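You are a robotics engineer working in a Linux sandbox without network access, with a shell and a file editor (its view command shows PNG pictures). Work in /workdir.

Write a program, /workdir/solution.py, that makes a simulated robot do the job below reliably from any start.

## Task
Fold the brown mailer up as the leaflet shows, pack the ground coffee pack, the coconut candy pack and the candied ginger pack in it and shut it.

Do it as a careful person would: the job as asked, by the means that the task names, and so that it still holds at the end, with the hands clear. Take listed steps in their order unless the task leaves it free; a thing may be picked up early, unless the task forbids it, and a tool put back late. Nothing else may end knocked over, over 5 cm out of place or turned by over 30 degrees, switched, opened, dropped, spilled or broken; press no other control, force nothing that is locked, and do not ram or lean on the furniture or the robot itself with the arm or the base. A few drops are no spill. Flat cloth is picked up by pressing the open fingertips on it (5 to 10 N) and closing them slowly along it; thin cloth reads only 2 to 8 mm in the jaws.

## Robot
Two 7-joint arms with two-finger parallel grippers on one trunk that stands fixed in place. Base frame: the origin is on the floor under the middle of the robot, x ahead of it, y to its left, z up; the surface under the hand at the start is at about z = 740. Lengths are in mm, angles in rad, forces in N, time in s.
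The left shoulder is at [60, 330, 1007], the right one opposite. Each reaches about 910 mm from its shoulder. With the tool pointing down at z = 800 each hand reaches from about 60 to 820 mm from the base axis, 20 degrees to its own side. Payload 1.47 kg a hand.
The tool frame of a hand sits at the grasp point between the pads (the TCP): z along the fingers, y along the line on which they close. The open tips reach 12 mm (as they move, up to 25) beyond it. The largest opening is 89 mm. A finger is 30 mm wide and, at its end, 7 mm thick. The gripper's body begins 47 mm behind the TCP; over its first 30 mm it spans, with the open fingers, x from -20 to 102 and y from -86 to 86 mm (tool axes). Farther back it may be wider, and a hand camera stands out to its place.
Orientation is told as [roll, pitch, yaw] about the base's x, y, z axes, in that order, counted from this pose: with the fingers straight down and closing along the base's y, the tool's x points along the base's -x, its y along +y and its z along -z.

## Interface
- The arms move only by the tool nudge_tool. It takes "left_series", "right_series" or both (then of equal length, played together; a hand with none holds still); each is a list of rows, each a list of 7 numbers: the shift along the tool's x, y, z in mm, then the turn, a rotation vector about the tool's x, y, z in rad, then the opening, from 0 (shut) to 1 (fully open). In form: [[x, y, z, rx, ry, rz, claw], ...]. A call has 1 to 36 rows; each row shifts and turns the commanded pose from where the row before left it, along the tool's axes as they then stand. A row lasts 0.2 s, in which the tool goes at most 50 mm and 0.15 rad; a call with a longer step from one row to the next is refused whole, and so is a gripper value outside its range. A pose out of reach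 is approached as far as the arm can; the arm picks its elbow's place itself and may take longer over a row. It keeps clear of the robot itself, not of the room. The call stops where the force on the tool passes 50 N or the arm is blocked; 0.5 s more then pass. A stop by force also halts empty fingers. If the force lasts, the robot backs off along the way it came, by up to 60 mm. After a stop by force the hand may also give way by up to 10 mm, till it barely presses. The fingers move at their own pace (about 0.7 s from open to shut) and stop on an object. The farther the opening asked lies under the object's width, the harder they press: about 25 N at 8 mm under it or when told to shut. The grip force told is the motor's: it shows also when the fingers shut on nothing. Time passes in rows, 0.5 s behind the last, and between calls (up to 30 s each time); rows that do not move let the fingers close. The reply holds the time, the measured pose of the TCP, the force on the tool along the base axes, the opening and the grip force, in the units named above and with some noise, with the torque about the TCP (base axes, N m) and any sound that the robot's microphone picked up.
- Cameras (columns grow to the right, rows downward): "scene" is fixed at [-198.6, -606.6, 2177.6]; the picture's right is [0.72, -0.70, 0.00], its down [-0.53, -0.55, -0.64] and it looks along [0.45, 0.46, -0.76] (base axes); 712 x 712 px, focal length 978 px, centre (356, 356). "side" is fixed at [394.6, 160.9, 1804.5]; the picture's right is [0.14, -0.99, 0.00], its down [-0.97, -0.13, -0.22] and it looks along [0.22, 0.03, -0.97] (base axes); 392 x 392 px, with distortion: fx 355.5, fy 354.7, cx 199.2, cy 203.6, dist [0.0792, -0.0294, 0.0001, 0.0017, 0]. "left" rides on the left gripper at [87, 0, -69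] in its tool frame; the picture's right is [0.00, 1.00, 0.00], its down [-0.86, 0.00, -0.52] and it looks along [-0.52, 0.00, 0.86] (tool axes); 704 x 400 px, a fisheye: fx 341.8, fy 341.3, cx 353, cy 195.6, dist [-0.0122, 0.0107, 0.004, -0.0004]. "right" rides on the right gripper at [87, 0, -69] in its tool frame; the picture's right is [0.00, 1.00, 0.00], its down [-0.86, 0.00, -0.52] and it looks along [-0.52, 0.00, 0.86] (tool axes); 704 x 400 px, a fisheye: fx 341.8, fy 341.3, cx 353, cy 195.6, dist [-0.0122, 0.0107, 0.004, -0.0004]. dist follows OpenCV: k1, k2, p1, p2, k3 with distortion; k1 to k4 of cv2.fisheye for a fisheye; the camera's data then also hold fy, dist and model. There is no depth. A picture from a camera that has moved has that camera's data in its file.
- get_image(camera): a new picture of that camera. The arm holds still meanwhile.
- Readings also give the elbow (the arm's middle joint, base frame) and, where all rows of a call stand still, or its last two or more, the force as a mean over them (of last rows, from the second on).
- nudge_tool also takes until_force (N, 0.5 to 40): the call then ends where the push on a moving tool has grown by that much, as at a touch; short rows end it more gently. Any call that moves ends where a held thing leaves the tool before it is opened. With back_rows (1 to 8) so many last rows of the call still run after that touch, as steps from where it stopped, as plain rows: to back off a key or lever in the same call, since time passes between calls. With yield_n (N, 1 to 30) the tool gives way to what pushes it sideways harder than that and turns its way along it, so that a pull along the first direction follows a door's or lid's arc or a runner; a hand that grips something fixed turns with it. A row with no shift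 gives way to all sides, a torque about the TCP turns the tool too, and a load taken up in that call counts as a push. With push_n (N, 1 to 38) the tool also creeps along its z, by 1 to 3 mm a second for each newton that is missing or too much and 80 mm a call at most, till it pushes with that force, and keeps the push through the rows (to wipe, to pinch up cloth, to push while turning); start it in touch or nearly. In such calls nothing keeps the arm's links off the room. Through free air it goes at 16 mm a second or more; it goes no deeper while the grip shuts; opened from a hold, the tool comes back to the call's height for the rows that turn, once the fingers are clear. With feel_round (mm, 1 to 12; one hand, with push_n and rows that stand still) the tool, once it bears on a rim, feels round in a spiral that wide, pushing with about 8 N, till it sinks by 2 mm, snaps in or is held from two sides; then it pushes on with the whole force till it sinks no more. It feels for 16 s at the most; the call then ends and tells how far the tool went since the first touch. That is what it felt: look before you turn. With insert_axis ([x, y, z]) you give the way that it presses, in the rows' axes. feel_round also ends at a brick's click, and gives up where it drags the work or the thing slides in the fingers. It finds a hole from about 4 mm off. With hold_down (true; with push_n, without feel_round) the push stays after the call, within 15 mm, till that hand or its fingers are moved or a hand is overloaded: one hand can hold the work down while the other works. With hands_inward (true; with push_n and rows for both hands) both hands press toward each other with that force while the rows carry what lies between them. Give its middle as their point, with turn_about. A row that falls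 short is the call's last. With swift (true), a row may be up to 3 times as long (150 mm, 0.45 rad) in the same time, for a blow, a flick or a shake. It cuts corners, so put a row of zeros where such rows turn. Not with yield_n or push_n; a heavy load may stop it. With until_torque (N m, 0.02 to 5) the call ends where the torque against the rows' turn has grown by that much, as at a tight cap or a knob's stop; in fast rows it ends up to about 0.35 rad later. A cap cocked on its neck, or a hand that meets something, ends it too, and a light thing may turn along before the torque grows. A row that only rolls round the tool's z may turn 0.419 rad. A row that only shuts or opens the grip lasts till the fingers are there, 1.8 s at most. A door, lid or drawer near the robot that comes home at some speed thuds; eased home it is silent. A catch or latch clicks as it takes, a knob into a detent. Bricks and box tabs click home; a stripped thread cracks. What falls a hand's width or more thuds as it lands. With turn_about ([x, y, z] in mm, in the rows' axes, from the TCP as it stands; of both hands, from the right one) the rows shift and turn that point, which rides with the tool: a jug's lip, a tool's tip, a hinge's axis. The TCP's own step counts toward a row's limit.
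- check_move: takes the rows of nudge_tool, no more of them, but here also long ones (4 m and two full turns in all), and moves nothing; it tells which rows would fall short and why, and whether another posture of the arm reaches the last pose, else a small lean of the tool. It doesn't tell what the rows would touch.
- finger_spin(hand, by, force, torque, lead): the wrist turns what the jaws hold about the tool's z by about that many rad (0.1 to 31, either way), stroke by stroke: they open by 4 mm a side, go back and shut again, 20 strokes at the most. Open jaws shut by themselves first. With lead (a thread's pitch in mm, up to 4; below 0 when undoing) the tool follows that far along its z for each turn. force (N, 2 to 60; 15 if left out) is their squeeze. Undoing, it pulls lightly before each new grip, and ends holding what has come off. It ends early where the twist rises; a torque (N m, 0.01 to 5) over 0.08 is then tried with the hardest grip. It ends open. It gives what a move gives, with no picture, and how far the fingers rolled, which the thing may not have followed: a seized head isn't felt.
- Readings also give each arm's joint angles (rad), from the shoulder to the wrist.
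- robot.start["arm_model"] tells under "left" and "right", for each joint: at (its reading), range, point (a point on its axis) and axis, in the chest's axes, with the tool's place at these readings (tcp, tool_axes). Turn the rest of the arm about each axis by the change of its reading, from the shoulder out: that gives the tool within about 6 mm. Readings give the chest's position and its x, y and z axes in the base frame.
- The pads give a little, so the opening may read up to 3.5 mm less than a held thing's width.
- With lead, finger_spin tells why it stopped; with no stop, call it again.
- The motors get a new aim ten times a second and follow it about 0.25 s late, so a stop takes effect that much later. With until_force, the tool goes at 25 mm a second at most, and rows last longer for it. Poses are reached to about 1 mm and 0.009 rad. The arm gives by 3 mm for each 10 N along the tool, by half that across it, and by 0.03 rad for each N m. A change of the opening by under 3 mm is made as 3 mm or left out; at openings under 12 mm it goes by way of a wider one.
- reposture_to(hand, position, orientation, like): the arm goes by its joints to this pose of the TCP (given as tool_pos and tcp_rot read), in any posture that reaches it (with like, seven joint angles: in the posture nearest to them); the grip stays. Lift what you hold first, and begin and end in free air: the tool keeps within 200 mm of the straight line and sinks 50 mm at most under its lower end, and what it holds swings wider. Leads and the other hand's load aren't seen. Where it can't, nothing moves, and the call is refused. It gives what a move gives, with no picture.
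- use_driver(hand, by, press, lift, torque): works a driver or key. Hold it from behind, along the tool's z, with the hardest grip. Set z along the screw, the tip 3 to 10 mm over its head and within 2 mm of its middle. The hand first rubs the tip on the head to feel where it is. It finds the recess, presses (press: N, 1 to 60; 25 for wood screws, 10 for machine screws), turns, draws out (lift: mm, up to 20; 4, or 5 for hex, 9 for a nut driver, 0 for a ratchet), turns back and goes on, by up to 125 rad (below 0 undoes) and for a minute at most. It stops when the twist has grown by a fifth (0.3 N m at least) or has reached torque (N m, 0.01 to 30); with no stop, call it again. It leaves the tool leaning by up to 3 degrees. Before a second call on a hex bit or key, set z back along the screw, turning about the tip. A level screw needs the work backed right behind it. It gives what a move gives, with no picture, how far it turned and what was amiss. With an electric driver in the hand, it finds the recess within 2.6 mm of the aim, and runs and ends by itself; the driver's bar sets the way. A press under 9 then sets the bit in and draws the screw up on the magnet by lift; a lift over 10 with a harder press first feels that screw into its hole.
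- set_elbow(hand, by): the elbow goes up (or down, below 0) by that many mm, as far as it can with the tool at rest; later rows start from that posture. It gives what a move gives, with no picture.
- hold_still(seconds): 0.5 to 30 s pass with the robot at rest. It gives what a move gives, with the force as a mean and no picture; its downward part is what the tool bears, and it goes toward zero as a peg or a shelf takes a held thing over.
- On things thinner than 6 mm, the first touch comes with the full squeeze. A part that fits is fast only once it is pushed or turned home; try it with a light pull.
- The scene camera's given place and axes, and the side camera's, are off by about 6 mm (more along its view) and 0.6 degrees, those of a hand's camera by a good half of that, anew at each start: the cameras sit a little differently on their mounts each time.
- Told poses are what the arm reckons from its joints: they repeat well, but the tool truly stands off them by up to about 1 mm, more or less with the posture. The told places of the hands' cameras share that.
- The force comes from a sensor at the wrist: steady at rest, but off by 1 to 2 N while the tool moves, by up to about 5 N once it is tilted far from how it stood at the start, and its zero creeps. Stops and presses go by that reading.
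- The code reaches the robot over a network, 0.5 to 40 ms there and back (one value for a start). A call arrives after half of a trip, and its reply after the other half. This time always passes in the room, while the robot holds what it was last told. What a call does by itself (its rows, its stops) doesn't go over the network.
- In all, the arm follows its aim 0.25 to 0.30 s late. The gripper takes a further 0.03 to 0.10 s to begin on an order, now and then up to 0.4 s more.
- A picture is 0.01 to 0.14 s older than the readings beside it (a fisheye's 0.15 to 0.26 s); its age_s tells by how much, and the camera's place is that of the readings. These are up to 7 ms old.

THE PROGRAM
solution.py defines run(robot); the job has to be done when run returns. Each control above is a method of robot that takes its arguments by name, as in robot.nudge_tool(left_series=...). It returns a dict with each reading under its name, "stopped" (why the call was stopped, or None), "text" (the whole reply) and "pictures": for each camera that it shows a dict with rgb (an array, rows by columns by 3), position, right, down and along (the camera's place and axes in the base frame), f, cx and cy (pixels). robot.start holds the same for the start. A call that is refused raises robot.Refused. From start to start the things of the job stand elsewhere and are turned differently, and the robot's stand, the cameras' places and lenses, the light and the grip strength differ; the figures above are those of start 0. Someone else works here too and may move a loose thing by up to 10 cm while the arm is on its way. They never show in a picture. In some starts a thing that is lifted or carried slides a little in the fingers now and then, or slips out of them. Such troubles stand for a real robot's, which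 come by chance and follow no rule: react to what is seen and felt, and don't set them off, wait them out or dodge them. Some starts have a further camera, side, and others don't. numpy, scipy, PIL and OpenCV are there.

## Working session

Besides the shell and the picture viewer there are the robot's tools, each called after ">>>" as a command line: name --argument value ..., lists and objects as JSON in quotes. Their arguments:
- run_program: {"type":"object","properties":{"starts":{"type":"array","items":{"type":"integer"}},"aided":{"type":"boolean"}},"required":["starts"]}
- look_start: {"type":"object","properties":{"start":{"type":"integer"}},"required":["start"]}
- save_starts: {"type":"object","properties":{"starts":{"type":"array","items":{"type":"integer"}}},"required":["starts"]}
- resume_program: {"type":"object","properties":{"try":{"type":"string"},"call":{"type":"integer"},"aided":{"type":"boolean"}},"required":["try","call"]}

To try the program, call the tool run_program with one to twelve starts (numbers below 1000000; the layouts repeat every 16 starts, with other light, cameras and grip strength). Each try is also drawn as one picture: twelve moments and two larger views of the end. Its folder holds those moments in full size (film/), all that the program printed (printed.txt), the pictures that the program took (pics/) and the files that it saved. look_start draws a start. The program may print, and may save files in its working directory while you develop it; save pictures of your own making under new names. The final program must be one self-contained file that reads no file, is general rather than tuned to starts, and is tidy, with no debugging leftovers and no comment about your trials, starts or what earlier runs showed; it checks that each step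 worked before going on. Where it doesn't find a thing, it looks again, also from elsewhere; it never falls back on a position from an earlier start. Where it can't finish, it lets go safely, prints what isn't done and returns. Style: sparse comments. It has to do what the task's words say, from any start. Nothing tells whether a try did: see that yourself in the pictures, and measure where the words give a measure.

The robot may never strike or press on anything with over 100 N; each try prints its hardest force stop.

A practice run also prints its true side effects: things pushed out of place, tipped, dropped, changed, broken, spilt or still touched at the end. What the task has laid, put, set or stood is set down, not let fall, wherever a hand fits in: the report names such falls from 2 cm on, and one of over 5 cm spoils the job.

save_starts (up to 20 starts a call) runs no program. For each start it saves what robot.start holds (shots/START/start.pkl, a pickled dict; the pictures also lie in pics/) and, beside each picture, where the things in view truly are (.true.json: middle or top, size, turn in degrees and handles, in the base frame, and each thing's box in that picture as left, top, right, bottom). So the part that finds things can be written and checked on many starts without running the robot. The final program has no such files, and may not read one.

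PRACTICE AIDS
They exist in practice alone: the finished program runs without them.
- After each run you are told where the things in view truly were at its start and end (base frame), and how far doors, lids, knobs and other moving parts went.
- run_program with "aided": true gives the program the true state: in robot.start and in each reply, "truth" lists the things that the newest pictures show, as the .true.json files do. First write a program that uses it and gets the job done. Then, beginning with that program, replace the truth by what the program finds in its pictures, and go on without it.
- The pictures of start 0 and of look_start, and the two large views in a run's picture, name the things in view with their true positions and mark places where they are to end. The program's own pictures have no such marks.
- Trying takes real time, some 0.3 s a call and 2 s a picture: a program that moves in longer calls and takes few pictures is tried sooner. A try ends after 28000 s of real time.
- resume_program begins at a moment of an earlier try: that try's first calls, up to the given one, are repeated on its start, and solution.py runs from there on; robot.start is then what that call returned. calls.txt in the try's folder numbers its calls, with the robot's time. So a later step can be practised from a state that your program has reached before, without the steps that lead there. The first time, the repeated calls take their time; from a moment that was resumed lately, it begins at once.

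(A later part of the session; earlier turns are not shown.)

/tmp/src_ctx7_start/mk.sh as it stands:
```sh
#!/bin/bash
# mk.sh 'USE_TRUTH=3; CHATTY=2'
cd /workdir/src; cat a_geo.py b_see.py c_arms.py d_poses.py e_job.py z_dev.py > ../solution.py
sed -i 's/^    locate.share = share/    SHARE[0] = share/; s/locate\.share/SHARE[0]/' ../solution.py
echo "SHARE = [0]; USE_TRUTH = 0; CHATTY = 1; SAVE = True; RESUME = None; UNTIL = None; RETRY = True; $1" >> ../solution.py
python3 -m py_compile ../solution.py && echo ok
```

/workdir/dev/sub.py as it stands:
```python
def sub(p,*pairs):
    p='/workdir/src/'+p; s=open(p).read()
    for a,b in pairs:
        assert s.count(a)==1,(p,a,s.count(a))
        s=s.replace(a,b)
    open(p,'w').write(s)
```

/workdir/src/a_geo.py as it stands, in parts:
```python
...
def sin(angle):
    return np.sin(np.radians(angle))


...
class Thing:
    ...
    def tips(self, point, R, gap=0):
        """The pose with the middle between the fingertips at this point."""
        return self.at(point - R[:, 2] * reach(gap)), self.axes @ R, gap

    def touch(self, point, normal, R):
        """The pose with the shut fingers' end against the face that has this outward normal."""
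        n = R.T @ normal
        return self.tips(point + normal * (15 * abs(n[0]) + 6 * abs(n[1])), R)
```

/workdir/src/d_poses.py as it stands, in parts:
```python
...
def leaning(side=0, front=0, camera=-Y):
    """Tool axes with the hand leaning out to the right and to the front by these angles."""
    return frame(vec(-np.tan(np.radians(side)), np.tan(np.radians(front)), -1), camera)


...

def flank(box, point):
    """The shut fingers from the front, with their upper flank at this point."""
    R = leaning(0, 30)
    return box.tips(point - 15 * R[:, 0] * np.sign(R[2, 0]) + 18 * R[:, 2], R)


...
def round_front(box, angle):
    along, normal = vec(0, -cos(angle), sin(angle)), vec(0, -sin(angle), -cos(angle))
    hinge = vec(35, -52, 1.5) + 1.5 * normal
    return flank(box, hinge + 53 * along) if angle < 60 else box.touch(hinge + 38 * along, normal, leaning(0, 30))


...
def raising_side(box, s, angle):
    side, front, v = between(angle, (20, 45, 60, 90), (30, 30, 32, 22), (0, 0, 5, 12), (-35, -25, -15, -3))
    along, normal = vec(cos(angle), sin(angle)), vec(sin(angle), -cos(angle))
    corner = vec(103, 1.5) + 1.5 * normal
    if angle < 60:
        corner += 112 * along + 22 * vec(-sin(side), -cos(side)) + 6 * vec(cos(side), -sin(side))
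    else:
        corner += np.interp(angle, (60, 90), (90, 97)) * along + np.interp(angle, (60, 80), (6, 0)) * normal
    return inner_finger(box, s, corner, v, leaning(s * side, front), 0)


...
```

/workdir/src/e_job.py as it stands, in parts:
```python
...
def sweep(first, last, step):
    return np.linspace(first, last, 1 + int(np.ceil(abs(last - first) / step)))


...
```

```bash
cd /workdir; cat src/e_job.py
```

```text
# ---------------------------------------------------------------- the job

def sweep(first, last, step):
    return np.linspace(first, last, 1 + int(np.ceil(abs(last - first) / step)))


class Job:
    def __init__(self, robot):
        self.arms = Arms(robot)
        self.tones = {hand: table_tone(self.arms.picture(hand)['rgb']) for hand in SIDE}
        self.mounts = {hand: np.zeros(6) for hand in SIDE}
        self.box, self.edge, self.packs, self.packed = Thing('mailer', 560, 0, 0), None, {}, []

    def views(self, poses):
        """Pictures from these poses, or from as near as the hands come."""
        a, ways = self.arms, {hand: [pose] for hand, pose in poses.items()}
        with suppress(Trouble):
            a.move(ways)
        for hand in poses:
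            if a.aim[hand][0][2] > 950 and a.twisted(hand):
                a.posture(hand, ELBOW_UP)
        with suppress(Trouble):
            a.move(ways)
        return [View(hand, a.picture(hand), self.tones[hand], self.mounts[hand]) for hand in poses]

    def overview(self, x):
        """Pictures of the whole table, first looking ahead and then to the sides."""
        return [view for place, yaw in (((max(x - 150, 300), 200, 1080), 0), ((x, 230, 1050), 90))
                for view in self.views({hand: (vec(1, -s, 1) * place, yawed(hand, yaw), 0) for hand, s in SIDE.items()})]

    def survey(self):
        box = locate(self.box, self.views(dict.fromkeys(SIDE, STAY)), (), 300, 300, 180) or self.box
        views = self.overview(np.clip(box.origin[0] - 30, 330, 620))
        box = locate(box, views, (), 300, 300, 180)
        if not box:
            raise Trouble('the blank is not to be seen')
        self.box = fit(box, views, (), self.mounts)[0]
        self.edge = table_edge(views[2:])
        for name in PACKS:
            self.find(name, views)

    def find(self, name, views=None):
        views = views or self.overview(self.edge + 130)
        self.packs[name] = locate(Thing(name, self.edge + 220, 0, 0), views, (), 200, 560, 90)
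        if not self.packs[name]:
            raise Trouble(f'the {name} is not to be seen')

    def calibrate(self):
        """Finds how the cameras sit, from the flat blank seen with each hand turned three ways."""
        box = self.look()
        views = []
        for point, lean, camera in ((vec(150, -60, 230), 0, -Y), (vec(150, 130, 210), 25, Y), (vec(130, 40, 220), 0, X)):
            views += self.views({hand: box.tips(point * vec(s, 1, 1), leaning(0, lean, camera * vec(s, 1, 1)))
                                 for hand, s in SIDE.items()})
        self.box = fit(box, views, (), self.mounts)[0]

    def look(self, hands=SIDE):
        """Finds the mailer again with the hands that are free."""
        loose = {name: 3 if angle == 90 else 8 if angle else 2 for name, angle in self.box.angles.items() if name != 'base'}
        x, y = self.box.faces().mean(0)[:2]
        for back, apart, z in ((110, 170, 980), (150, 240, 1080)):
            self.seen = self.views({hand: (vec(max(x - back, 240), np.clip(y - SIDE[hand] * apart, -270, 270), z), DOWN, 0)
                                    for hand in hands if hand not in self.arms.holding})
            box = locate(self.box, self.seen, loose)
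            if box:
                self.box = box.folded(self.box.angles)
                return self.box
        raise Trouble('the mailer is not to be seen')

    def confirm(self, slack=7):
        """Looks whether the mailer is where it was taken hold of."""
        before = self.box
        if self.look().off(before) > slack:
            raise Trouble('the mailer has shifted')
        return self.box

    def expect(self, angles, slack):
        """Looks whether these folds have taken."""
        self.box = self.box.folded(angles)
        self.look()
        for name, angle in angles.items():
            seen = bend(self.box, name, self.seen)
            if seen < angle - slack:
                self.box = self.box.folded({name: seen})
                raise Trouble(f'the {name} stands at {seen:.0f} degrees only')

    # Packs

    def take(self, name, **choice):
        """Grips a pack, looking again on the way. Returns the hand and the pack as it lay."""
        a = self.arms
        for _ in range(6):
            grips = list(pack_grips(self.packs[name], **choice))
            if not grips:
                raise Trouble(f'the {name} lies out of reach')
            hand, pose, width, _ = min(grips, key=lambda grip: grip[3])
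            guess = self.packs[name]
            a.move({hand: [(None, None, pose[2])], OTHER[hand]: [home(OTHER[hand])]})
            pack = locate(guess, self.views({hand: backed(pose, 110)}), turn=90)
            if not pack:
                self.find(name)
                continue
            pack = self.packs[name] = pack.moved(0, 0, 180 * (abs(wrap(pack.yaw - guess.yaw)) > 90))
            if pack.off(guess) > 25:
                continue
            pose = along_with(pose, guess, pack)
            a.go(hand, backed(pose, 35))
            if not a.go(hand, pose, step=10, until_force=6):
                a.jaws(hand, width - 3)
                if a.grips(hand) and a.gap(hand) < width + 2:
                    return hand, pack
            a.jaws(hand, pose[2])
            a.go(hand, backed(pose, 110))
        raise Trouble(f'the {name} could not be gripped')

    def set_down(self, hand, pose):
        """Sets a pack on the table and leaves it. Returns whether it was still in the jaws."""
        a = self.arms
        a.go(hand, raised(pose, 27), raised(pose, 12), step=25)
        a.go(hand, raised(pose, -2), step=2, until_force=3)
        held = a.grips(hand)
        a.release(hand, min(a.gap(hand) + 20, JAWS), 110)
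        return held

    def park(self, name):
        """Sets a pack aside if it lies in the way or is hard to reach."""
        a, pack = self.arms, self.packs[name]
        middle = self.box.at(55 * Y)[1]
        if min(abs(pack.origin[1] - middle), abs(pack.origin[1])) > 300 and any(pack_grips(pack)):
            return
        hand, pack = self.take(name, leans=(12, 25, 35, -25, -35, -50), widths=(44, 70))
        y = np.clip(310 - SIDE[hand] * middle, 420, 460)
        spots = [vec(self.edge + x, -SIDE[hand] * (y + out), TABLE) for out, x in itertools.product((0, 100), (70, 170))]
        others = [self.packs[other].origin for other in PACKS if other != name]
        spot = max(spots, key=lambda spot: min(99, *(np.linalg.norm(spot - other) for other in others)))
        grip = a.aim[hand]
        a.go(hand, raised(grip, 27), step=25)
        held = self.set_down(hand, shifted(grip, spot - pack.origin))
        self.packs[name] = pack.moved(*(spot - pack.origin)[:2], 0)
        if not held:
            self.find(name)
            raise Trouble(f'the {name} slipped')

    def pack(self, name, u):
        a = self.arms
        hand, pack = self.take(name)
        grip = a.aim[hand]

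        def holding(*point):
            return *self.box.tips(vec(*point), leaning(0, 12), 44)[:2], None

        beside = holding(SIDE[hand] * 240, -10, 40)
        a.go(hand, raised(grip, 27), beside, step=30)
        self.look([OTHER[hand]])
        if not a.grips(hand):
            a.go(hand, raised(beside, 150))
            self.find(name)
            raise Trouble(f'the {name} slipped')
        end, over = holding(u, 3, 13), holding(0.85 * u, 3, 13)
        a.go(hand, raised(beside, 45), backed(over, 72), backed(over, 62), step=25)
        if not a.go(hand, backed(over, 12), raised(end, 10), step=10, until_force=6):
            a.go(hand, raised(end, -3), step=2, until_force=3)
        if a.pose(hand)[0][2] > end[0][2] + 12:
            a.go(hand, backed(over, 72), raised(beside, 45), step=25)
            self.set_down(hand, grip)
            raise Trouble(f'the {name} did not go in')
        held = a.grips(hand)
        a.jaws(hand, 48)
        a.go(hand, raised(end, 18), backed(over, 40), backed(over, 110), step=20)
        self.look()
        self.packs[name] = Thing(name, *self.box.at(vec(u, 3, 0))[:2], self.box.yaw)
        if not held and coloured(self.packs[name], self.seen) < 0.6:
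            self.find(name)
            raise Trouble(f'the {name} slipped')

    # Holding and moving the mailer

    def slide_to_edge(self):
        """Drags the blank till its front wall overhangs the table's edge, as far as the robot's stand leaves room."""
        a, front = self.arms, max(self.edge - 45, 209)
        for _ in range(12):
            box = self.look()
            turn, shift = wrap(-90 - box.yaw), vec(front + 160, 0, TABLE) - box.at(55 * Y)
            if abs(turn) < 4 and abs(box.at(vec(35, -105, 0))[0] - front) < 6 and abs(shift[1]) < 45:
                return
            shift[1] -= np.clip(shift[1], -25, 25)
            ways, goal = stroke(box, shift, turn, self.edge)
            a.move({hand: [raised(way[0], 140), raised(way[0], 30)] for hand, way in ways.items()})
            for hand, way in ways.items():
                a.press(hand, way[0], 10)
            a.move({hand: [shifted(pose, a.aim[hand][0] - way[0][0]) for pose in way[1:]] for hand, way in ways.items()}, step=12)
            self.box = goal.folded(self.box.angles)
            for hand in SIDE:
                a.lift(hand, 140)
        raise Trouble('the blank could not be brought to the edge')

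    def hold_down(self, u, v, R=leaning(-20, 0, -X), gap=0, push=25):
        """The left hand presses a flat panel on the table."""
        pose = self.box.tips(vec(u, v, 3 + 15 * abs(R[2, 0]) + (gap / 2 + 6) * abs(R[2, 1])), R, gap)
        self.arms.go('left', raised(pose, 110), raised(pose, 30))
        self.arms.press('left', pose, push)
        return self.confirm()

    def pinch(self, hand, point, R, gap, push, most, above=110):
        """Grips a wall from above and holds the mailer down by it."""
        a, pose = self.arms, (*self.box.tips(point, R, 6)[:2], gap)
        a.go(hand, backed(pose, above), backed(pose, min(above, 42)))
        a.feel(hand, pose)
        a.jaws(hand, 0)
        if a.gap(hand) < 1.5:
            raise Trouble('the jaws missed the wall')
        a.bear(hand, push, most)

    def hold_side(self, hand):
        self.pinch(hand, vec(SIDE[hand] * 99.5, -15, 34), leaning(0, 20), 28, 5, 4)
        return self.confirm()

    def hold_ears(self, hand):
        """Grips two ears by their tips and drags them down, which stands the long walls upright, a degree to the mm.
        A first go brings both walls to the same lean."""
        a, tips = self.arms, vec(SIDE[hand] * 100, 3.5, 25)
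        self.pinch(hand, tips + 2 * Z, leaning(0, 10), 40, 30, 14)
        a.release(hand, 30, 15)
        self.pinch(hand, tips, leaning(0, 10), 30, 30, 7, 5)
        a.go(hand, (*a.pose(hand), None), step=3)
        self.box = self.box.folded({name: 90 for name in MAILER if 'front' in name or 'back' in name})
        self.confirm()

    def place(self):
        """The mailer where both hands work on it best."""
        return Thing('mailer', max(self.edge + 68, 495), 0, -90, self.box.angles)

    def centre(self, hand):
        """Slides the mailer to its place with the hand that holds it."""
        if self.box.off(self.place()) > 20:
            self.arms.go(hand, along_with(self.arms.aim[hand], self.box, self.place()), step=10, turn=0.05)
            self.box = self.place()
            self.confirm(12)
        return self.box

    # Folding. The card springs back, so each crease is bent well past its angle and held there a while.

    def reach_under_front(self):
        """Lowers the right hand's fingers past the front wall's edge, and returns that pose."""
        room = np.clip(self.box.at(vec(35, -105, 0))[0] - 199, 4, 20)
        pose = flank(self.box, vec(35, -105 - room, 0))
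        self.arms.go('right', raised(backed(pose, 40), 90), backed(pose, 40))
        self.arms.feel('right', pose)
        return pose

    def bend_back(self, first, most, seconds):
        a, box = self.arms, self.box
        aside, clear = 55 * box.axes[:, 0], box.tips(vec(240, 20, 140), leaning(35, 0, Y))
        a.go('right', clear, shifted(round_back(box, first), aside + 60 * Z), shifted(round_back(box, first), aside))
        a.go('right', *(round_back(box, t) for t in sweep(first, most, 4.5)), step=12, wait=seconds)
        a.go('right', *(round_back(box, t) for t in sweep(most, 0.45 * most, 4.5)),
             shifted(round_back(box, 0.45 * most), aside), step=14)
        a.go('right', clear)

    def start_back(self):
        """Lifts the base about the back crease, so that the back wall will stand off the table, and bends that on."""
        a = self.arms
        self.slide_to_edge()
        if self.box.angles['back'] < 20:
            box = self.hold_down(-15, 78)
            way_in = self.reach_under_front()
            a.go('right', *(under_front(box, t) for t in sweep(0, 65, 5)), step=10, wait=2)
            a.go('right', *(under_front(box, t) for t in sweep(60, 0, 5)), way_in, backed(way_in, 40), step=15)
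            a.go('right', raised(backed(way_in, 40), 110), home('right'))
            a.lift('left', 70)
            self.box = box.folded({'back': 30})
        self.hold_down(-15, -25, leaning(-10, 25, -X))
        self.bend_back(15, 110, 2)
        a.lift('left', 70)
        self.expect({'back': 55}, 15)

    def fold_front(self):
        a = self.arms
        self.slide_to_edge()
        box = self.hold_down(-15, 10)
        self.reach_under_front()
        a.go('right', *(round_front(box, t) for t in sweep(0, 146, 10)), step=6, wait=7)
        a.go('right', *(round_front(box, t) for t in sweep(130, 60, 10)), step=8)
        a.go('right', raised(a.aim['right'], 80), home('right'))
        a.lift('left', 90)
        self.expect({'front': 82}, 15)

    def fold_back(self):
        self.hold_down(-185, 0, gap=76, push=30)
        self.bend_back(45, 146, 7)
        self.arms.lift('left', 120)
        self.expect({'back': 80}, 12)

    def fold_ears(self, hand):
        a, s, holder = self.arms, SIDE[hand], OTHER[hand]
        a.go(holder, self.box.tips(vec(-s * 140, -55, 150), leaning(camera=-s * X), 34))
        self.pinch(holder, vec(-s * 65, -53, 20), leaning(camera=-s * X), 34, 4, 2)
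        box = self.confirm()
        aside = shifted(round_back_ear(box, s, -18), 50 * s * box.axes[:, 0])
        a.posture(hand, ELBOW_OUT)
        a.go(hand, raised(aside, 100), aside)
        a.go(hand, *(round_back_ear(box, s, t) for t in sweep(-15, 160, 10)), step=8, wait=2)
        a.go(hand, *(round_back_ear(box, s, t) for t in sweep(160, 60, 10)), box.tips(vec(s * 150, 0, 80), leaning(s * 20)), step=12)
        a.go(hand, raised(round_front_ear(box, s, -25), 66), round_front_ear(box, s, -25))
        a.go(hand, *(round_front_ear(box, s, t) for t in sweep(-25, 160, 10)), step=8, wait=2)
        a.go(hand, *(round_front_ear(box, s, t) for t in sweep(160, 60, 10)), box.tips(vec(s * 160, -30, 90), leaning()), step=12)
        a.release(holder, by=130)
        self.expect({hand + ' front ear': 88, hand + ' back ear': 86, 'back': 74}, 20)

    def roll_side(self, hand):
        """Raises the outer wall over the ears, rolls the inner one down behind them and presses its tab home."""
        a, s, holder = self.arms, SIDE[hand], OTHER[hand]
        if self.box.angles[holder + ' outer']:
            self.hold_side(holder)
        else:
            self.hold_ears(holder)
        box = self.centre(holder)
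        a.posture(hand, ELBOW_OUT)
        if box.angles[hand + ' outer']:
            around = pinching_side(box, s, 64, 42, 142)
            a.go(hand, raised(around, 110), raised(around, 40))
            a.feel(hand, around)
            a.go(hand, pinching_side(box, s, 64, 47), pinching_side(box, s, 40, 47), step=4, wait=0.4)
        else:
            self.curl_side(hand)
        clicks = a.clicks
        a.go(hand, pinching_side(box, s, 36, 26), pinching_side(box, s, 33, 17), step=3, wait=0.4)
        a.go(hand, *(pinching_side(box, s, gap, 18) for gap in (28, 22, 18)), step=8, wait=0.4)
        a.go(hand, wringing_side(box, s, 5, 22), step=3, wait=0.8)
        a.go(hand, wringing_side(box, s, 14, 16), step=2, turn=0.03)
        a.bear(hand, 25, 7)
        a.release(hand, 34)
        top = box.tips(vec(s * 98.5, 0, 60), leaning(0, 12))
        a.go(hand, raised(top, 15), wait=0.4)
        a.press(hand, top, 22)
        for push in (30, 38):
            if a.clicks == clicks:
                a.bear(hand, push, 8)
        a.lift(hand, 30)
        if a.clicks == clicks:
            raise Trouble('the tab did not click')
        self.box = box.folded({hand + ' outer': 90, hand + ' top': 90, hand + ' inner': 90})
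        a.release(holder)
        self.expect({hand + ' outer': 90}, 15)

    def curl_side(self, hand):
        """Raises the outer wall from below and tips the inner one over it, ending with the jaws astride both."""
        a, s, box = self.arms, SIDE[hand], self.box
        level, below = a.aim[OTHER[hand]], raising_side(box, s, 18)
        aside = shifted(below, 30 * s * box.axes[:, 0])
        a.go(hand, raised(aside, 100), raised(aside, 25))
        a.feel(hand, aside)
        # The holder tips the mailer up to let the finger under.
        a.go(OTHER[hand], swung(level, box.at(-103 * s * X), box.axes[:, 1], -9 * s), turn=0.02, wait=0.4)
        a.go(hand, below, step=8)
        a.go(OTHER[hand], level, turn=0.02)
        a.go(hand, *(raising_side(box, s, t) for t in sweep(18, 90, 6)), step=10)
        a.go(hand, *(tipping_side(box, s, t, 18) for t in sweep(0, 105, 5)), step=8, wait=3)
        a.go(hand, tipping_side(box, s, 90, 18), tipping_side(box, s, 88, 36),
             *(rolling_side(box, s, 90, gap) for gap in sweep(0, 60, 10)), step=4)
        a.go(hand, *(rolling_side(box, s, t, np.interp(t, (115, 130, 140), (60, 46, 38))) for t in sweep(95, 140, 5)), step=8)
        self.box = box.folded({hand + ' outer': 52, hand + ' top': 53, hand + ' inner': 62})

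    def straighten(self):
        if self.box.off(self.place()) > 30:
            self.hold_side('left')
            self.centre('left')
            self.arms.release('left')

    def fold_wing(self, hand):
        a, s = self.arms, SIDE[hand]
        box = self.hold_side(OTHER[hand])
        aside = shifted(round_wing(box, s, -20), 40 * s * box.axes[:, 0])
        a.posture(hand, ELBOW_OUT)
        a.go(hand, raised(aside, 40), aside)
        a.go(hand, *(round_wing(box, s, t) for t in sweep(-20, 185, 10)), step=8, wait=2)
        a.go(hand, *(round_wing(box, s, t) for t in sweep(185, 75, 10)), box.tips(vec(s * 160, -20, 150), leaning(s * 20, 10)), step=12)
        a.release(OTHER[hand], 28)
        self.expect({hand + ' wing': 96}, 15)

    def crease_tuck(self):
        a = self.arms
        box = self.hold_side('left')
        a.posture('right', ELBOW_OUT)
        a.go('right', shifted(on_tuck(box, 0, 0, 40, 90), 100 * box.axes[:, 0]), on_tuck(box, 0, 0, 40, 80))
        a.feel('right', on_tuck(box, 0, 0, 40))
        a.jaws('right', 0)
        a.go('right', *(on_tuck(box, -t / 5.1, t, 0) for t in sweep(0, 112, 7)), step=10, wait=7)
        a.go('right', *(on_tuck(box, t / 2 - 22, 112 - t, 0) for t in sweep(0, 45, 5)), step=10)
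        a.jaws('right', 30)
        a.go('right', on_tuck(box, 0, 67, 30, 75), step=15)
        a.go('right', box.tips(vec(140, -50, 230), leaning(20, camera=-X)))
        a.release('left', 28)
        self.expect({'tuck': 64}, 20)

    def tuck_in(self):
        """Tips the lid and squeezes the tuck flap under it, till it hangs behind the front wall."""
        a = self.arms
        top = self.box.tips(vec(-97, -10, 61), leaning(-65))
        a.posture('left', ELBOW_OUT)
        a.go('left', raised(backed(top, 80), 60), raised(backed(top, 20), 15))
        a.press('left', top, 20)
        box = self.confirm()
        first = box.angles['lid'] - 12
        a.posture('right', ELBOW_OUT)
        a.go('right', box.tips(vec(170, -40, 240), leaning(camera=X), 75), raised(behind_lid(box, first), 70))
        a.go('right', behind_lid(box, first), step=20)
        a.go('right', *(behind_lid(box, t) for t in sweep(first, 52, 5)), step=8)
        a.go('right', astride(box, 52, 60, 82), step=4, wait=0.6)
        for state in ((52, 80, 74), (52, 95, 66), (52, 105, 60), (53, 114, 56), (61, 114, 54), (68, 110, 53)):
            a.go('right', astride(box, *state), step=3, turn=0.04, wait=0.2)
        a.go('right', pushing_lid(box, 71, 12), step=3, turn=0.04)
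        a.lift('left', 15)
        a.go('left', backed(a.aim['left'], 60))

    def shut(self):
        a = self.arms
        if self.box.angles['lid'] < 65:
            self.tuck_in()
        else:
            a.go('right', raised(pushing_lid(self.box, 71, 12), 110), raised(pushing_lid(self.box, 71, 12), 25))
        way = [pushing_lid(self.box, z, lean) for z, lean in ((62, 7), (55, 0), (51, 0))]
        a.go('right', *way, step=3, turn=0.04, wait=1)
        short = a.pose('right')[0][2] - way[-1][0][2]
        a.go('right', raised(a.aim['right'], 15), step=3)
        a.go('right', self.box.tips(vec(60, -20, 150), leaning(camera=X), 49))
        self.expect({'lid': 90, 'tuck': 90, 'left wing': 96, 'right wing': 96}, 10)
        if short > 6:
            raise Trouble('the lid does not go home')

    def steps(self):
        return [
            ('find the things', self.survey),
            *((f'set the {name} aside', self.park, name) for name in PACKS),
            ('bring the blank to the edge', self.slide_to_edge),
            ('set up the cameras', self.calibrate),
            ('crease the back wall', self.start_back),
            ('fold the front wall', self.fold_front),
            ('fold the back wall', self.fold_back),
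            *((f'fold the {hand} ears', self.fold_ears, hand) for hand in SIDE),
            *((f'fold the {hand} side', self.roll_side, hand) for hand in SIDE),
            ('set the mailer straight', self.straighten),
            *((f'put the {name} in', self.pack, name, u) for name, u in zip(PACKS, (-57, 57, 0))),
            *((f'fold the {hand} wing', self.fold_wing, hand) for hand in SIDE),
            ('crease the tuck flap', self.crease_tuck),
            ('shut the lid', self.shut),
        ]

    def manage(self, name, step, *details):
        for attempt in range(3):
            try:
                if attempt and self.edge:
                    self.look()
                step(*details)
                return True
            except Trouble as trouble:
                print(f'Trying to {name}: {trouble}')
                self.arms.back_off()
        return False


def run(robot):
    job = Job(robot)
    left = job.steps()
    while left and job.manage(*left[0]):
        left.pop(0)
    print('Not done: ' + ', '.join(step[0] for step in left) if left else 'The mailer is packed and shut.')
```

```bash
cd /workdir; cat src/b_see.py; cat dev/mock.py; cat dev/sh.py dev/fz.py dev/sub.py
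```

```text
# ---------------------------------------------------------------- seeing

def ramp(values, low, high):
    return np.clip((values - low) / (high - low), 0, 1)


def tones(rgb):
    """Log of red over green, of blue over green, and of green."""
    r, g, b = np.log(cv2.GaussianBlur(rgb.astype(np.float32), (0, 0), 0.7) + 4).transpose(2, 0, 1)
    return np.dstack([r - g, b - g, g])


def table_tone(rgb):
    """The middling tone among the bright greenish pixels."""
    found = tones(rgb).reshape(-1, 3)
    return np.median(found[(found[:, 0] < 0.03) & (found[:, 2] > np.percentile(found[:, 2], 60))], 0)


def hulls(mask):
    """The mask with its patches made convex, which takes in a pale label."""
    out = np.zeros(mask.shape, np.float32)
    for patch in cv2.findContours(mask.astype(np.uint8), cv2.RETR_EXTERNAL, cv2.CHAIN_APPROX_SIMPLE)[0]:
        if cv2.contourArea(patch) > 20:
            cv2.fillConvexPoly(out, cv2.convexHull(patch), 1)
    return cv2.GaussianBlur(out, (0, 0), 0.7)


class View:
    """A hand camera's picture, sorted by its colours as they differ from the table's."""

    def __init__(self, hand, picture, table, mount):
        self.hand, self.picture = hand, picture
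        self.seat(mount)
        red, blue, light = (tones(picture['rgb']) - table).transpose(2, 0, 1)
        brown, pink = (0.79 * red - 0.61 * blue) / 0.356, (0.61 * red + 0.79 * blue) / 0.2
        card = ramp(brown, 0, 1) * ramp(pink, 1, 0) * (light > -1.7)
        vivid = (pink < -0.9) & (blue < -0.12) & (light > -1.7)
        printed = hulls(vivid)
        self.table = ramp(np.hypot(brown, 1.2 * pink), 1, 0) * (light > -1.1) * (1 - printed)
        self.ground = self.table + ramp(pink, 0, 1) * (brown > 0.8) * (light > -0.8)
        self.solid = np.maximum(card, printed)
        self.colour = {
            'mailer': card,
            'coffee pack': hulls((card > 0.5) & (brown > 1.25) & (brown < 2.25) & (light < -0.55)),
            'coconut pack': hulls(vivid & (brown < 1.2)),
            'ginger pack': hulls((brown > 2) & (light > -0.75)),
        }

    def seat(self, mount):
        """Corrects the camera's told place by a shift and a turn in its own axes."""
        told = np.column_stack([self.picture[k] for k in ('right', 'down', 'along')])
        self.eye = self.picture['position'] + told @ mount[:3]
        self.axes = told @ Rotation.from_rotvec(np.radians(mount[3:])).as_matrix()

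    def pixels(self, points):
        c = self.picture
        x, y, z = np.moveaxis((points - self.eye) @ self.axes, -1, 0)
        r = np.hypot(x, y) + 1e-9
        angle = np.minimum(np.arctan2(r, z), 1.5)
        scale = angle * (1 + sum(k * angle ** (2 * i + 2) for i, k in enumerate(c['dist']))) / r
        return c['cy'] + c['fy'] * y * scale, c['cx'] + c['f'] * x * scale

    def read(self, layer, points):
        return ndimage.map_coordinates(layer, self.pixels(points), order=1)

    def border(self, points, out, span):
        """At what multiple of `out` from each point a thing gives way to the ground; nan where none does."""
        steps = np.linspace(-span, span, 21)
        band = max(2, span / 6) * vec(0.5, 1, 1.5)
        at = points[:, None, None] + out[:, None, None] * (steps[:, None] + np.r_[-band, band])[..., None]
        score = self.read(self.solid, at[:, :, :3]).mean(2) * self.read(self.ground, at[:, :, 3:]).mean(2)
        best = (score - 0.15 * abs(steps) / span).argmax(1)
        peak = score[np.arange(len(best)), best]
        weight = np.maximum(score - 0.6 * peak[:, None], 0) * (abs(steps - steps[best, None]) < 2 * band[1]) + 1e-9
        return np.where((peak > 0.4) & (best % 20 > 0), weight @ steps / weight.sum(1), np.nan)

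    def outline(self, thing, span):
        """The rim points found on a thing's outline, the planes through the eye in which they were seen, and how
        many ought to have been found."""
        points, runs = thing.rims()
        out = np.cross(points - self.eye, runs)
        out /= np.linalg.norm(out, axis=1)[:, None]
        side = thing.covers(self.eye, points - 0.5 * out) * 1 - thing.covers(self.eye, points + 0.5 * out)
        out *= side[:, None] * np.linalg.norm(points - self.eye, axis=1)[:, None] / self.picture['f']
        index = np.flatnonzero(~thing.covers(self.eye, points + 5 * out) & (side != 0))
        points, runs, out, side = points[index], runs[index], out[index], side[index, None]
        found = self.border(points, out, span)
        seen = np.isfinite(found)
        shown = np.minimum(*(self.read(self.solid + self.ground, points + by * out) for by in (-3, 3))) > 0.6
        planes = (np.cross(points + found[:, None] * out - self.eye, runs) * side)[seen]
        return index[seen], planes / np.linalg.norm(planes, axis=1)[:, None] @ self.axes, np.sum(shown | seen)


def fit(thing, views, loose=(), mounts=()):
    """Moves a thing, bends its loose panels (name: how far it may be off) and reseats the cameras whose mounts are
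    given, till its outline lies on that in the pictures. Also returns the share of the outline that agrees."""
    loose = dict(loose)
    doubt = vec(40, 40, 20, *loose.values(), *[3, 3, 3, 0.4, 0.4, 0.4] * len(mounts))

    def state(x):
        for hand, mount in zip(mounts, x[3 + len(loose):].reshape(-1, 6)):
            mounts[hand] = mount
        for view in views if mounts else ():
            view.seat(mounts[view.hand])
        return thing.moved(*x[:3]).folded({name: thing.angles[name] + by for name, by in zip(loose, x[3:])})

    def misses(x):
        points = state(x).rims()[0]
        rays = [(points[index] - view.eye) @ view.axes for view, (index, _, _) in zip(views, seen)]
        return np.concatenate([view.picture['f'] * np.sum(ray * planes, 1) / np.linalg.norm(ray, axis=1)
                               for view, ray, (_, planes, _) in zip(views, rays, seen)])

    x = np.zeros(len(doubt))
    for span in (16, 10, 6, 4, 4):
        seen = [view.outline(state(x), span) for view in views]
        miss = misses(x)
        slope = np.column_stack([(misses(x + 0.05 * d) - miss) / 0.05 for d in np.eye(len(x))])
        step = np.zeros(len(x))
        for scale in span * vec(0.6, 0.4, 0.3, 0.3, 0.3):
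            weighted = slope.T * 0.5 / (1 + ((miss + slope @ step) / scale) ** 2) ** 2
            step = np.linalg.solve(weighted @ slope + np.diag(doubt ** -2), -weighted @ miss - x / doubt ** 2)
        x += step
    least = 16 if thing.shape is PACK else 50
    return state(x), np.sum(abs(misses(x)) < 2) / max(sum(s[2] for s in seen), least)


def search(thing, views, x, y, turn):
    """The place, within these spans, where a thing lies best on its colour in the pictures."""
    step = 10 if thing.shape is PACK else 16
    points = thing.faces() - thing.origin
    shifts = np.mgrid[-x:x + 1:step, -y:y + 1:step, :1].reshape(3, -1).T
    layers = [view.colour[thing.name] - 0.7 * view.ground for view in views]
    best = []
    for yaw in np.arange(-turn, turn + 1, 160 / step):
        at = thing.origin + shifts[:, None] + points @ rot(Z, yaw).T
        score = sum(view.read(layer, at).sum(1) for view, layer in zip(views, layers))
        best.append((score.max(), *shifts[score.argmax(), :2], yaw))
    return thing.moved(*max(best)[1:])


def coloured(thing, views):
    """The share of a thing's face that shows its colour, in the picture that shows most."""
    return max(view.read(view.colour[thing.name], thing.faces()).mean() for view in views)


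def locate(thing, views, loose=(), x=120, y=120, turn=40):
    """A thing where it was expected or, failing that, within these spans; None if it isn't seen."""
    fits = [fit(thing, views, loose)]
    locate.share = fits[0][1]
    if fits[0][1] > (0.45 if thing.shape is PACK else 0.7) and fits[0][0].off(thing) < 20:
        return fits[0][0]
    near = search(thing, views, x, y, turn)
    fits += [fit(near.moved(0, 0, by), views, loose) for by in range(0, 180, 30 if thing.shape is PACK else 180)]
    found, share = max(fits, key=lambda f: f[1] * (coloured(f[0], views) > 0.5))
    locate.share = share
    return found if share > 0.25 and coloured(found, views) > 0.5 else None


def bend(thing, name, views):
    """The angle, from a panel's own down to flat, at which the mailer covers most card and least ground."""
    angles = np.linspace(thing.angles[name], 0, 16)
    rays = thing.at(55 * Y) + np.mgrid[-300:301:5, -350:351:5, :1].reshape(3, -1).T
    scores = 0.7 * angles
    for view in views:
        shown = view.read(view.colour['mailer'] - view.ground, rays)
        scores += [shown @ thing.folded({name: angle}).covers(view.eye, rays) for angle in angles]
    return angles[scores.argmax()]


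def table_edge(views):
    """The x at which the table begins, from cameras that are over it."""
    grid = np.moveaxis(np.mgrid[150:750:2, -500:501:20, TABLE:TABLE + 1], 0, -1)
    votes = sum(view.read(2 * view.table + view.solid - 1, grid).sum((1, 2)) for view in views)
    return 151 + 2 * np.argmin(np.cumsum(votes))
"""Offline run of the folding steps on an IK model: python3 dev/mock.py EDGE... ; env STEP=regex V=1"""
import sys,os,re; sys.path.insert(0,'/workdir/dev')
import ik
from ik import np,Ro
G={}
exec(''.join(open(f'/workdir/src/{f}.py').read() for f in ('a_geo','b_see','c_arms','d_poses','e_job')),G)
globals().update({k:v for k,v in G.items() if not k.startswith('__')})
import traceback
class Robot:
    class Refused(Exception): pass
    def __init__(s):
        s.arm={h:ik.Arm(h) for h in SIDE}; s.q={h:s.arm[h].at.copy() for h in SIDE}
        s.cmd={h:s.arm[h].fk(s.q[h])[:2] for h in SIDE}; s.gap={h:88.9 for h in SIDE}
        s.log=[]; s.start=s.reply(); s.start['arm_model']=ik.M
    def reply(s):
        r={'stopped':None,'text':'heard: click'}
        for h in SIDE:
            p,R=s.cmd[h]
            r|={h+'_tool_pos':list(p),h+'_tcp_rot':list(Ro.from_matrix(R@DOWN).as_euler('xyz')),h+'_gripper_width':s.gap[h]+2,h+'_wrist_force':[0,0,0],h+'_joint angles':list(s.q[h])}
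        return r
    def who(s):
        return [f'{x.name}' for x in traceback.extract_stack() if x.name not in ('go','move','nudge_tool','who','feel','reposture_to')][-1]
    def nudge_tool(s,**k):
        w=s.who()
        for h in SIDE:
            a=s.arm[h]
            for r in k.get(h+'_series',[]):
                r=np.array(r); p,R=s.cmd[h]; s.gap[h]=r[6]*88.9
                if np.abs(r[:6]).max()<1e-6: continue
                q0=s.q[h]
                for t in (0.5,1):
                    s.cmd[h]=p+R@r[:3]*t,R@Ro.from_rotvec(r[3:6]*t).as_matrix(); s.q[h]=ik.track(a,s.q[h],*s.cmd[h],8)
                e=a.err(s.q[h],*s.cmd[h])[0]
                s.log.append((h,w,s.q[h].copy(),np.linalg.norm(e[:3])*1000+100*np.linalg.norm(e[3:]),np.abs(s.q[h]-q0).max(),s.cmd[h][0],a.fk(s.q[h])[3][3]))
        return s.reply()
    def reposture_to(s,hand,position,orientation,like):
        a=s.arm[hand]; p,R=np.array(position),Ro.from_euler('xyz',orientation).as_matrix()@DOWN
        q=ik.track(a,np.clip(like,a.lim[:,0],a.lim[:,1]),p,R,40); q0=s.q[hand]
        path=np.array([a.fk(q0+(q-q0)*t)[0] for t in np.linspace(0,1,11)])
        s.swing.append((hand,int(np.linalg.norm(path-np.linspace(path[0],path[-1],11),axis=1).max()),int(path[:,2].min())))
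        s.q[hand]=q; s.cmd[hand]=p,R
        return s.reply()
    def get_image(s,camera): return s.reply()|{'pictures':{camera:{'rgb':None}}}
G['table_tone']=lambda rgb:0
G['View']=lambda *a:None
G['locate']=lambda thing,*a,**k:thing
G['fit']=lambda thing,*a,**k:(thing,1)
G['bend']=lambda thing,name,views:thing.angles[name]
G['coloured']=lambda *a:1
Arms.bear=lambda s,hand,*a:(s.holding.add(hand),True)[1]
Arms.grips=lambda s,h:True
def job_at(edge,y=0):
    r=Robot(); r.swing=[]; j=Job(r); j.edge=edge
    front=max(edge-45,209); j.box=Thing('mailer',front+105,y,-90)
    j.slide_to_edge.__func__
    j.packs={n:Thing(n,edge+x,yy,-90) for n,x,yy in zip(PACKS,(70,70,170),(430,-430,-430))}
    return r,j
def report(edge,y=0):
    r,j=job_at(edge,y); print('#### edge',edge,'y',y)
    j.look()
    for name,step,*d in j.steps()[5:]:
        r.log.clear(); r.swing.clear()
        try: step(*d)
        except Trouble as t: print('  TROUBLE',name,t); j.arms.holding.clear()
        if not re.search(os.environ.get('STEP','.'),name): continue
        for h in SIDE:
            L=[l for l in r.log if l[0]==h]
            if not L: continue
            Q=np.array([l[2] for l in L]); lim=r.arm[h].lim
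            m=np.degrees(np.minimum(Q-lim[:,0],lim[:,1]-Q).min(0)); err=max(L,key=lambda l:l[3]); fast=max(L,key=lambda l:l[4])
            sw=[x[1:] for x in r.swing if x[0]==h and x[1]>40]
            flags=[f'J{i+1}:{v:.0f}' for i,v in enumerate(m) if v<12]+([f'ERR {err[3]:.0f} in {err[1]}'] if err[3]>2 else [])+([f'fast {np.degrees(fast[4]):.0f} in {fast[1]}'] if fast[4]>0.7 else [])+([f'swing {sw}'] if sw else [])
            if flags: print(f'  {name[:22]:22s} {h[0]}',' '.join(flags))
            if os.environ.get('V')==h:
                for i,l in enumerate(L):
                    if i%int(os.environ.get('N',6))==0: print('     ',l[1],np.degrees(l[2]).round().astype(int),l[5].round().astype(int),l[6].round().astype(int),round(l[3]))
if __name__=='__main__':
    for e in sys.argv[1:]: report(*map(float,e.split(',')))
import sys,re
f,a,b=sys.argv[1:4]; on=False
for l in open(f'/workdir/runs/{f}/log.txt'):
    if '=====' in l and on and re.search(b,l): break
    if '=====' in l and re.search(a,l): on=True
    if not on or 'hardest press' in l and 'click' not in l: continue
    if len(sys.argv)>4 and not re.search(sys.argv[4],l): continue
    l=re.sub(r' (l|r)(f|b)e=(8[89]|9[01])\b','',l.rstrip()); l=re.sub(r'share (\S+) \[.*?\] \S+',r's\1',l)
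    l=re.sub(r'(-?\d+)\.\d*',lambda m:str(round(float(m.group(0)))) if not l[m.start()-1]=='s' else m.group(0),l); l=re.sub(r'\s+',' ',l).replace('[ ','[').replace(' ]',']').replace('-0 ','0 ')
    print(l[:210])
import sys,pickle,glob; sys.path.insert(0,'/workdir/dev')
from mv import load
from ik import np,pose
G={}; exec(open('/workdir/src/a_geo.py').read(),G)
run,a,b=sys.argv[1],int(sys.argv[2]),int(sys.argv[3]); x,y,yaw=map(float,sys.argv[4:7]); box=G['Thing']('mailer',x,y,yaw)
for c,n,k,r,w,s in load(run):
    if a<=c<=b and n=='nudge_tool':
        t=''
        for h in ('left','right'):
            p,R=pose(r,h); g=r[h+'_gripper_width']
            if p[2]<900: t+=f" {h[0]}{'*' if h+'_series' in k else ':'}{box.axes.T@(p+R[:,2]*G['reach'](g)-box.origin)} F{box.axes.T@np.array(r[h+'_wrist_force'])} w{g} g{r[h+'_grip_force']:.0f}"
        print(c,w[-1],' '.join(t.split()),'CLICK' if 'click' in r['text'] else '',(r['stopped'] or '')[:60])
def sub(p,*pairs):
    p='/workdir/src/'+p; s=open(p).read()
    for a,b in pairs:
        assert s.count(a)==1,(p,a,s.count(a))
        s=s.replace(a,b)
    open(p,'w').write(s)
```

```bash
cd /workdir; cp -r src /tmp/src_ctx8_start; python3 - <<'E'
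import sys; sys.path.insert(0,'dev')
from sub import sub
sub('d_poses.py',
('''def flank(box, point):
    """The shut fingers from the front, with their upper flank at this point."""
    R = leaning(0, 30)
    return box.tips(point - 15 * R[:, 0] * np.sign(R[2, 0]) + 18 * R[:, 2], R)
''','''def front_lean(box):
    """How far a hand may lean towards the robot's trunk."""
    return np.interp(box.origin[0], (330, 400), (22, 30))


def flank(box, point):
    """The shut fingers from the front, with their upper flank at this point."""
    R = leaning(0, front_lean(box))
    return box.tips(point - 15 * R[:, 0] * np.sign(R[2, 0]) + 9 / sin(front_lean(box)) * R[:, 2], R)
'''),
('''    return flank(box, hinge + 53 * along) if angle < 60 else box.touch(hinge + 38 * along, normal, leaning(0, 30))
''','''    if angle < 60:
        return flank(box, hinge + 53 * along)
    return box.touch(hinge + 38 * along, normal, leaning(0, np.interp(angle, (90, 120), (front_lean(box), 30))))
'''))
sub('e_job.py',("for t in sweep(-20, 185, 10)), step=8, wait=2)","for t in sweep(-20, 185, 10)), step=8, wait=3)"))
E
src/mk.sh "USE_TRUTH=8; CHATTY=1"; python3 dev/mock.py 229 430
```

```text
ok
#### edge 229.0 y 0
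  crease the back wall   l J7:0
  fold the back wall     l J4:11
  fold the left ears     l swing [(174, 965), (80, 930)]
  fold the right ears    r swing [(116, 895), (80, 930)]
  fold the left side     l swing [(76, 934), (89, 922)]
  fold the left side     r J7:10
  fold the right side    r swing [(61, 949), (88, 923)]
  put the coffee pack in l J7:11
  put the coconut pack i l J7:12
  put the coconut pack i r J7:11
  put the ginger pack in l J7:12
  put the ginger pack in r J7:7
  fold the left wing     l swing [(64, 946), (74, 937)]
  fold the left wing     r J7:6
  fold the right wing    r J7:10 swing [(49, 961), (74, 937)]
  crease the tuck flap   r swing [(79, 931), (95, 916)]
  shut the lid           l swing [(71, 940), (72, 938)]
  shut the lid           r swing [(79, 931)]
#### edge 430.0 y 0
  crease the back wall   l J7:0
  crease the back wall   r fast 41 in reach_under_front swing [(131, 886)]
  fold the front wall    r swing [(110, 903)]
  fold the left ears     l swing [(111, 900), (76, 935)]
  fold the right ears    r swing [(72, 939), (76, 935)]
  fold the left side     l swing [(73, 938), (90, 922)]
  fold the right side    r swing [(78, 933), (89, 922)]
  put the coffee pack in l J7:9
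  put the coconut pack i l J7:9
  put the coconut pack i r J7:10
  put the ginger pack in l J7:10
  put the ginger pack in r J7:3
  fold the left wing     l swing [(58, 952), (73, 937)]
  fold the left wing     r J7:4
  fold the right wing    r J7:8 swing [(44, 967), (73, 937)]
  crease the tuck flap   r swing [(79, 931), (91, 920)]
  shut the lid           l swing [(71, 940), (71, 939)]
  shut the lid           r swing [(79, 931)]
```

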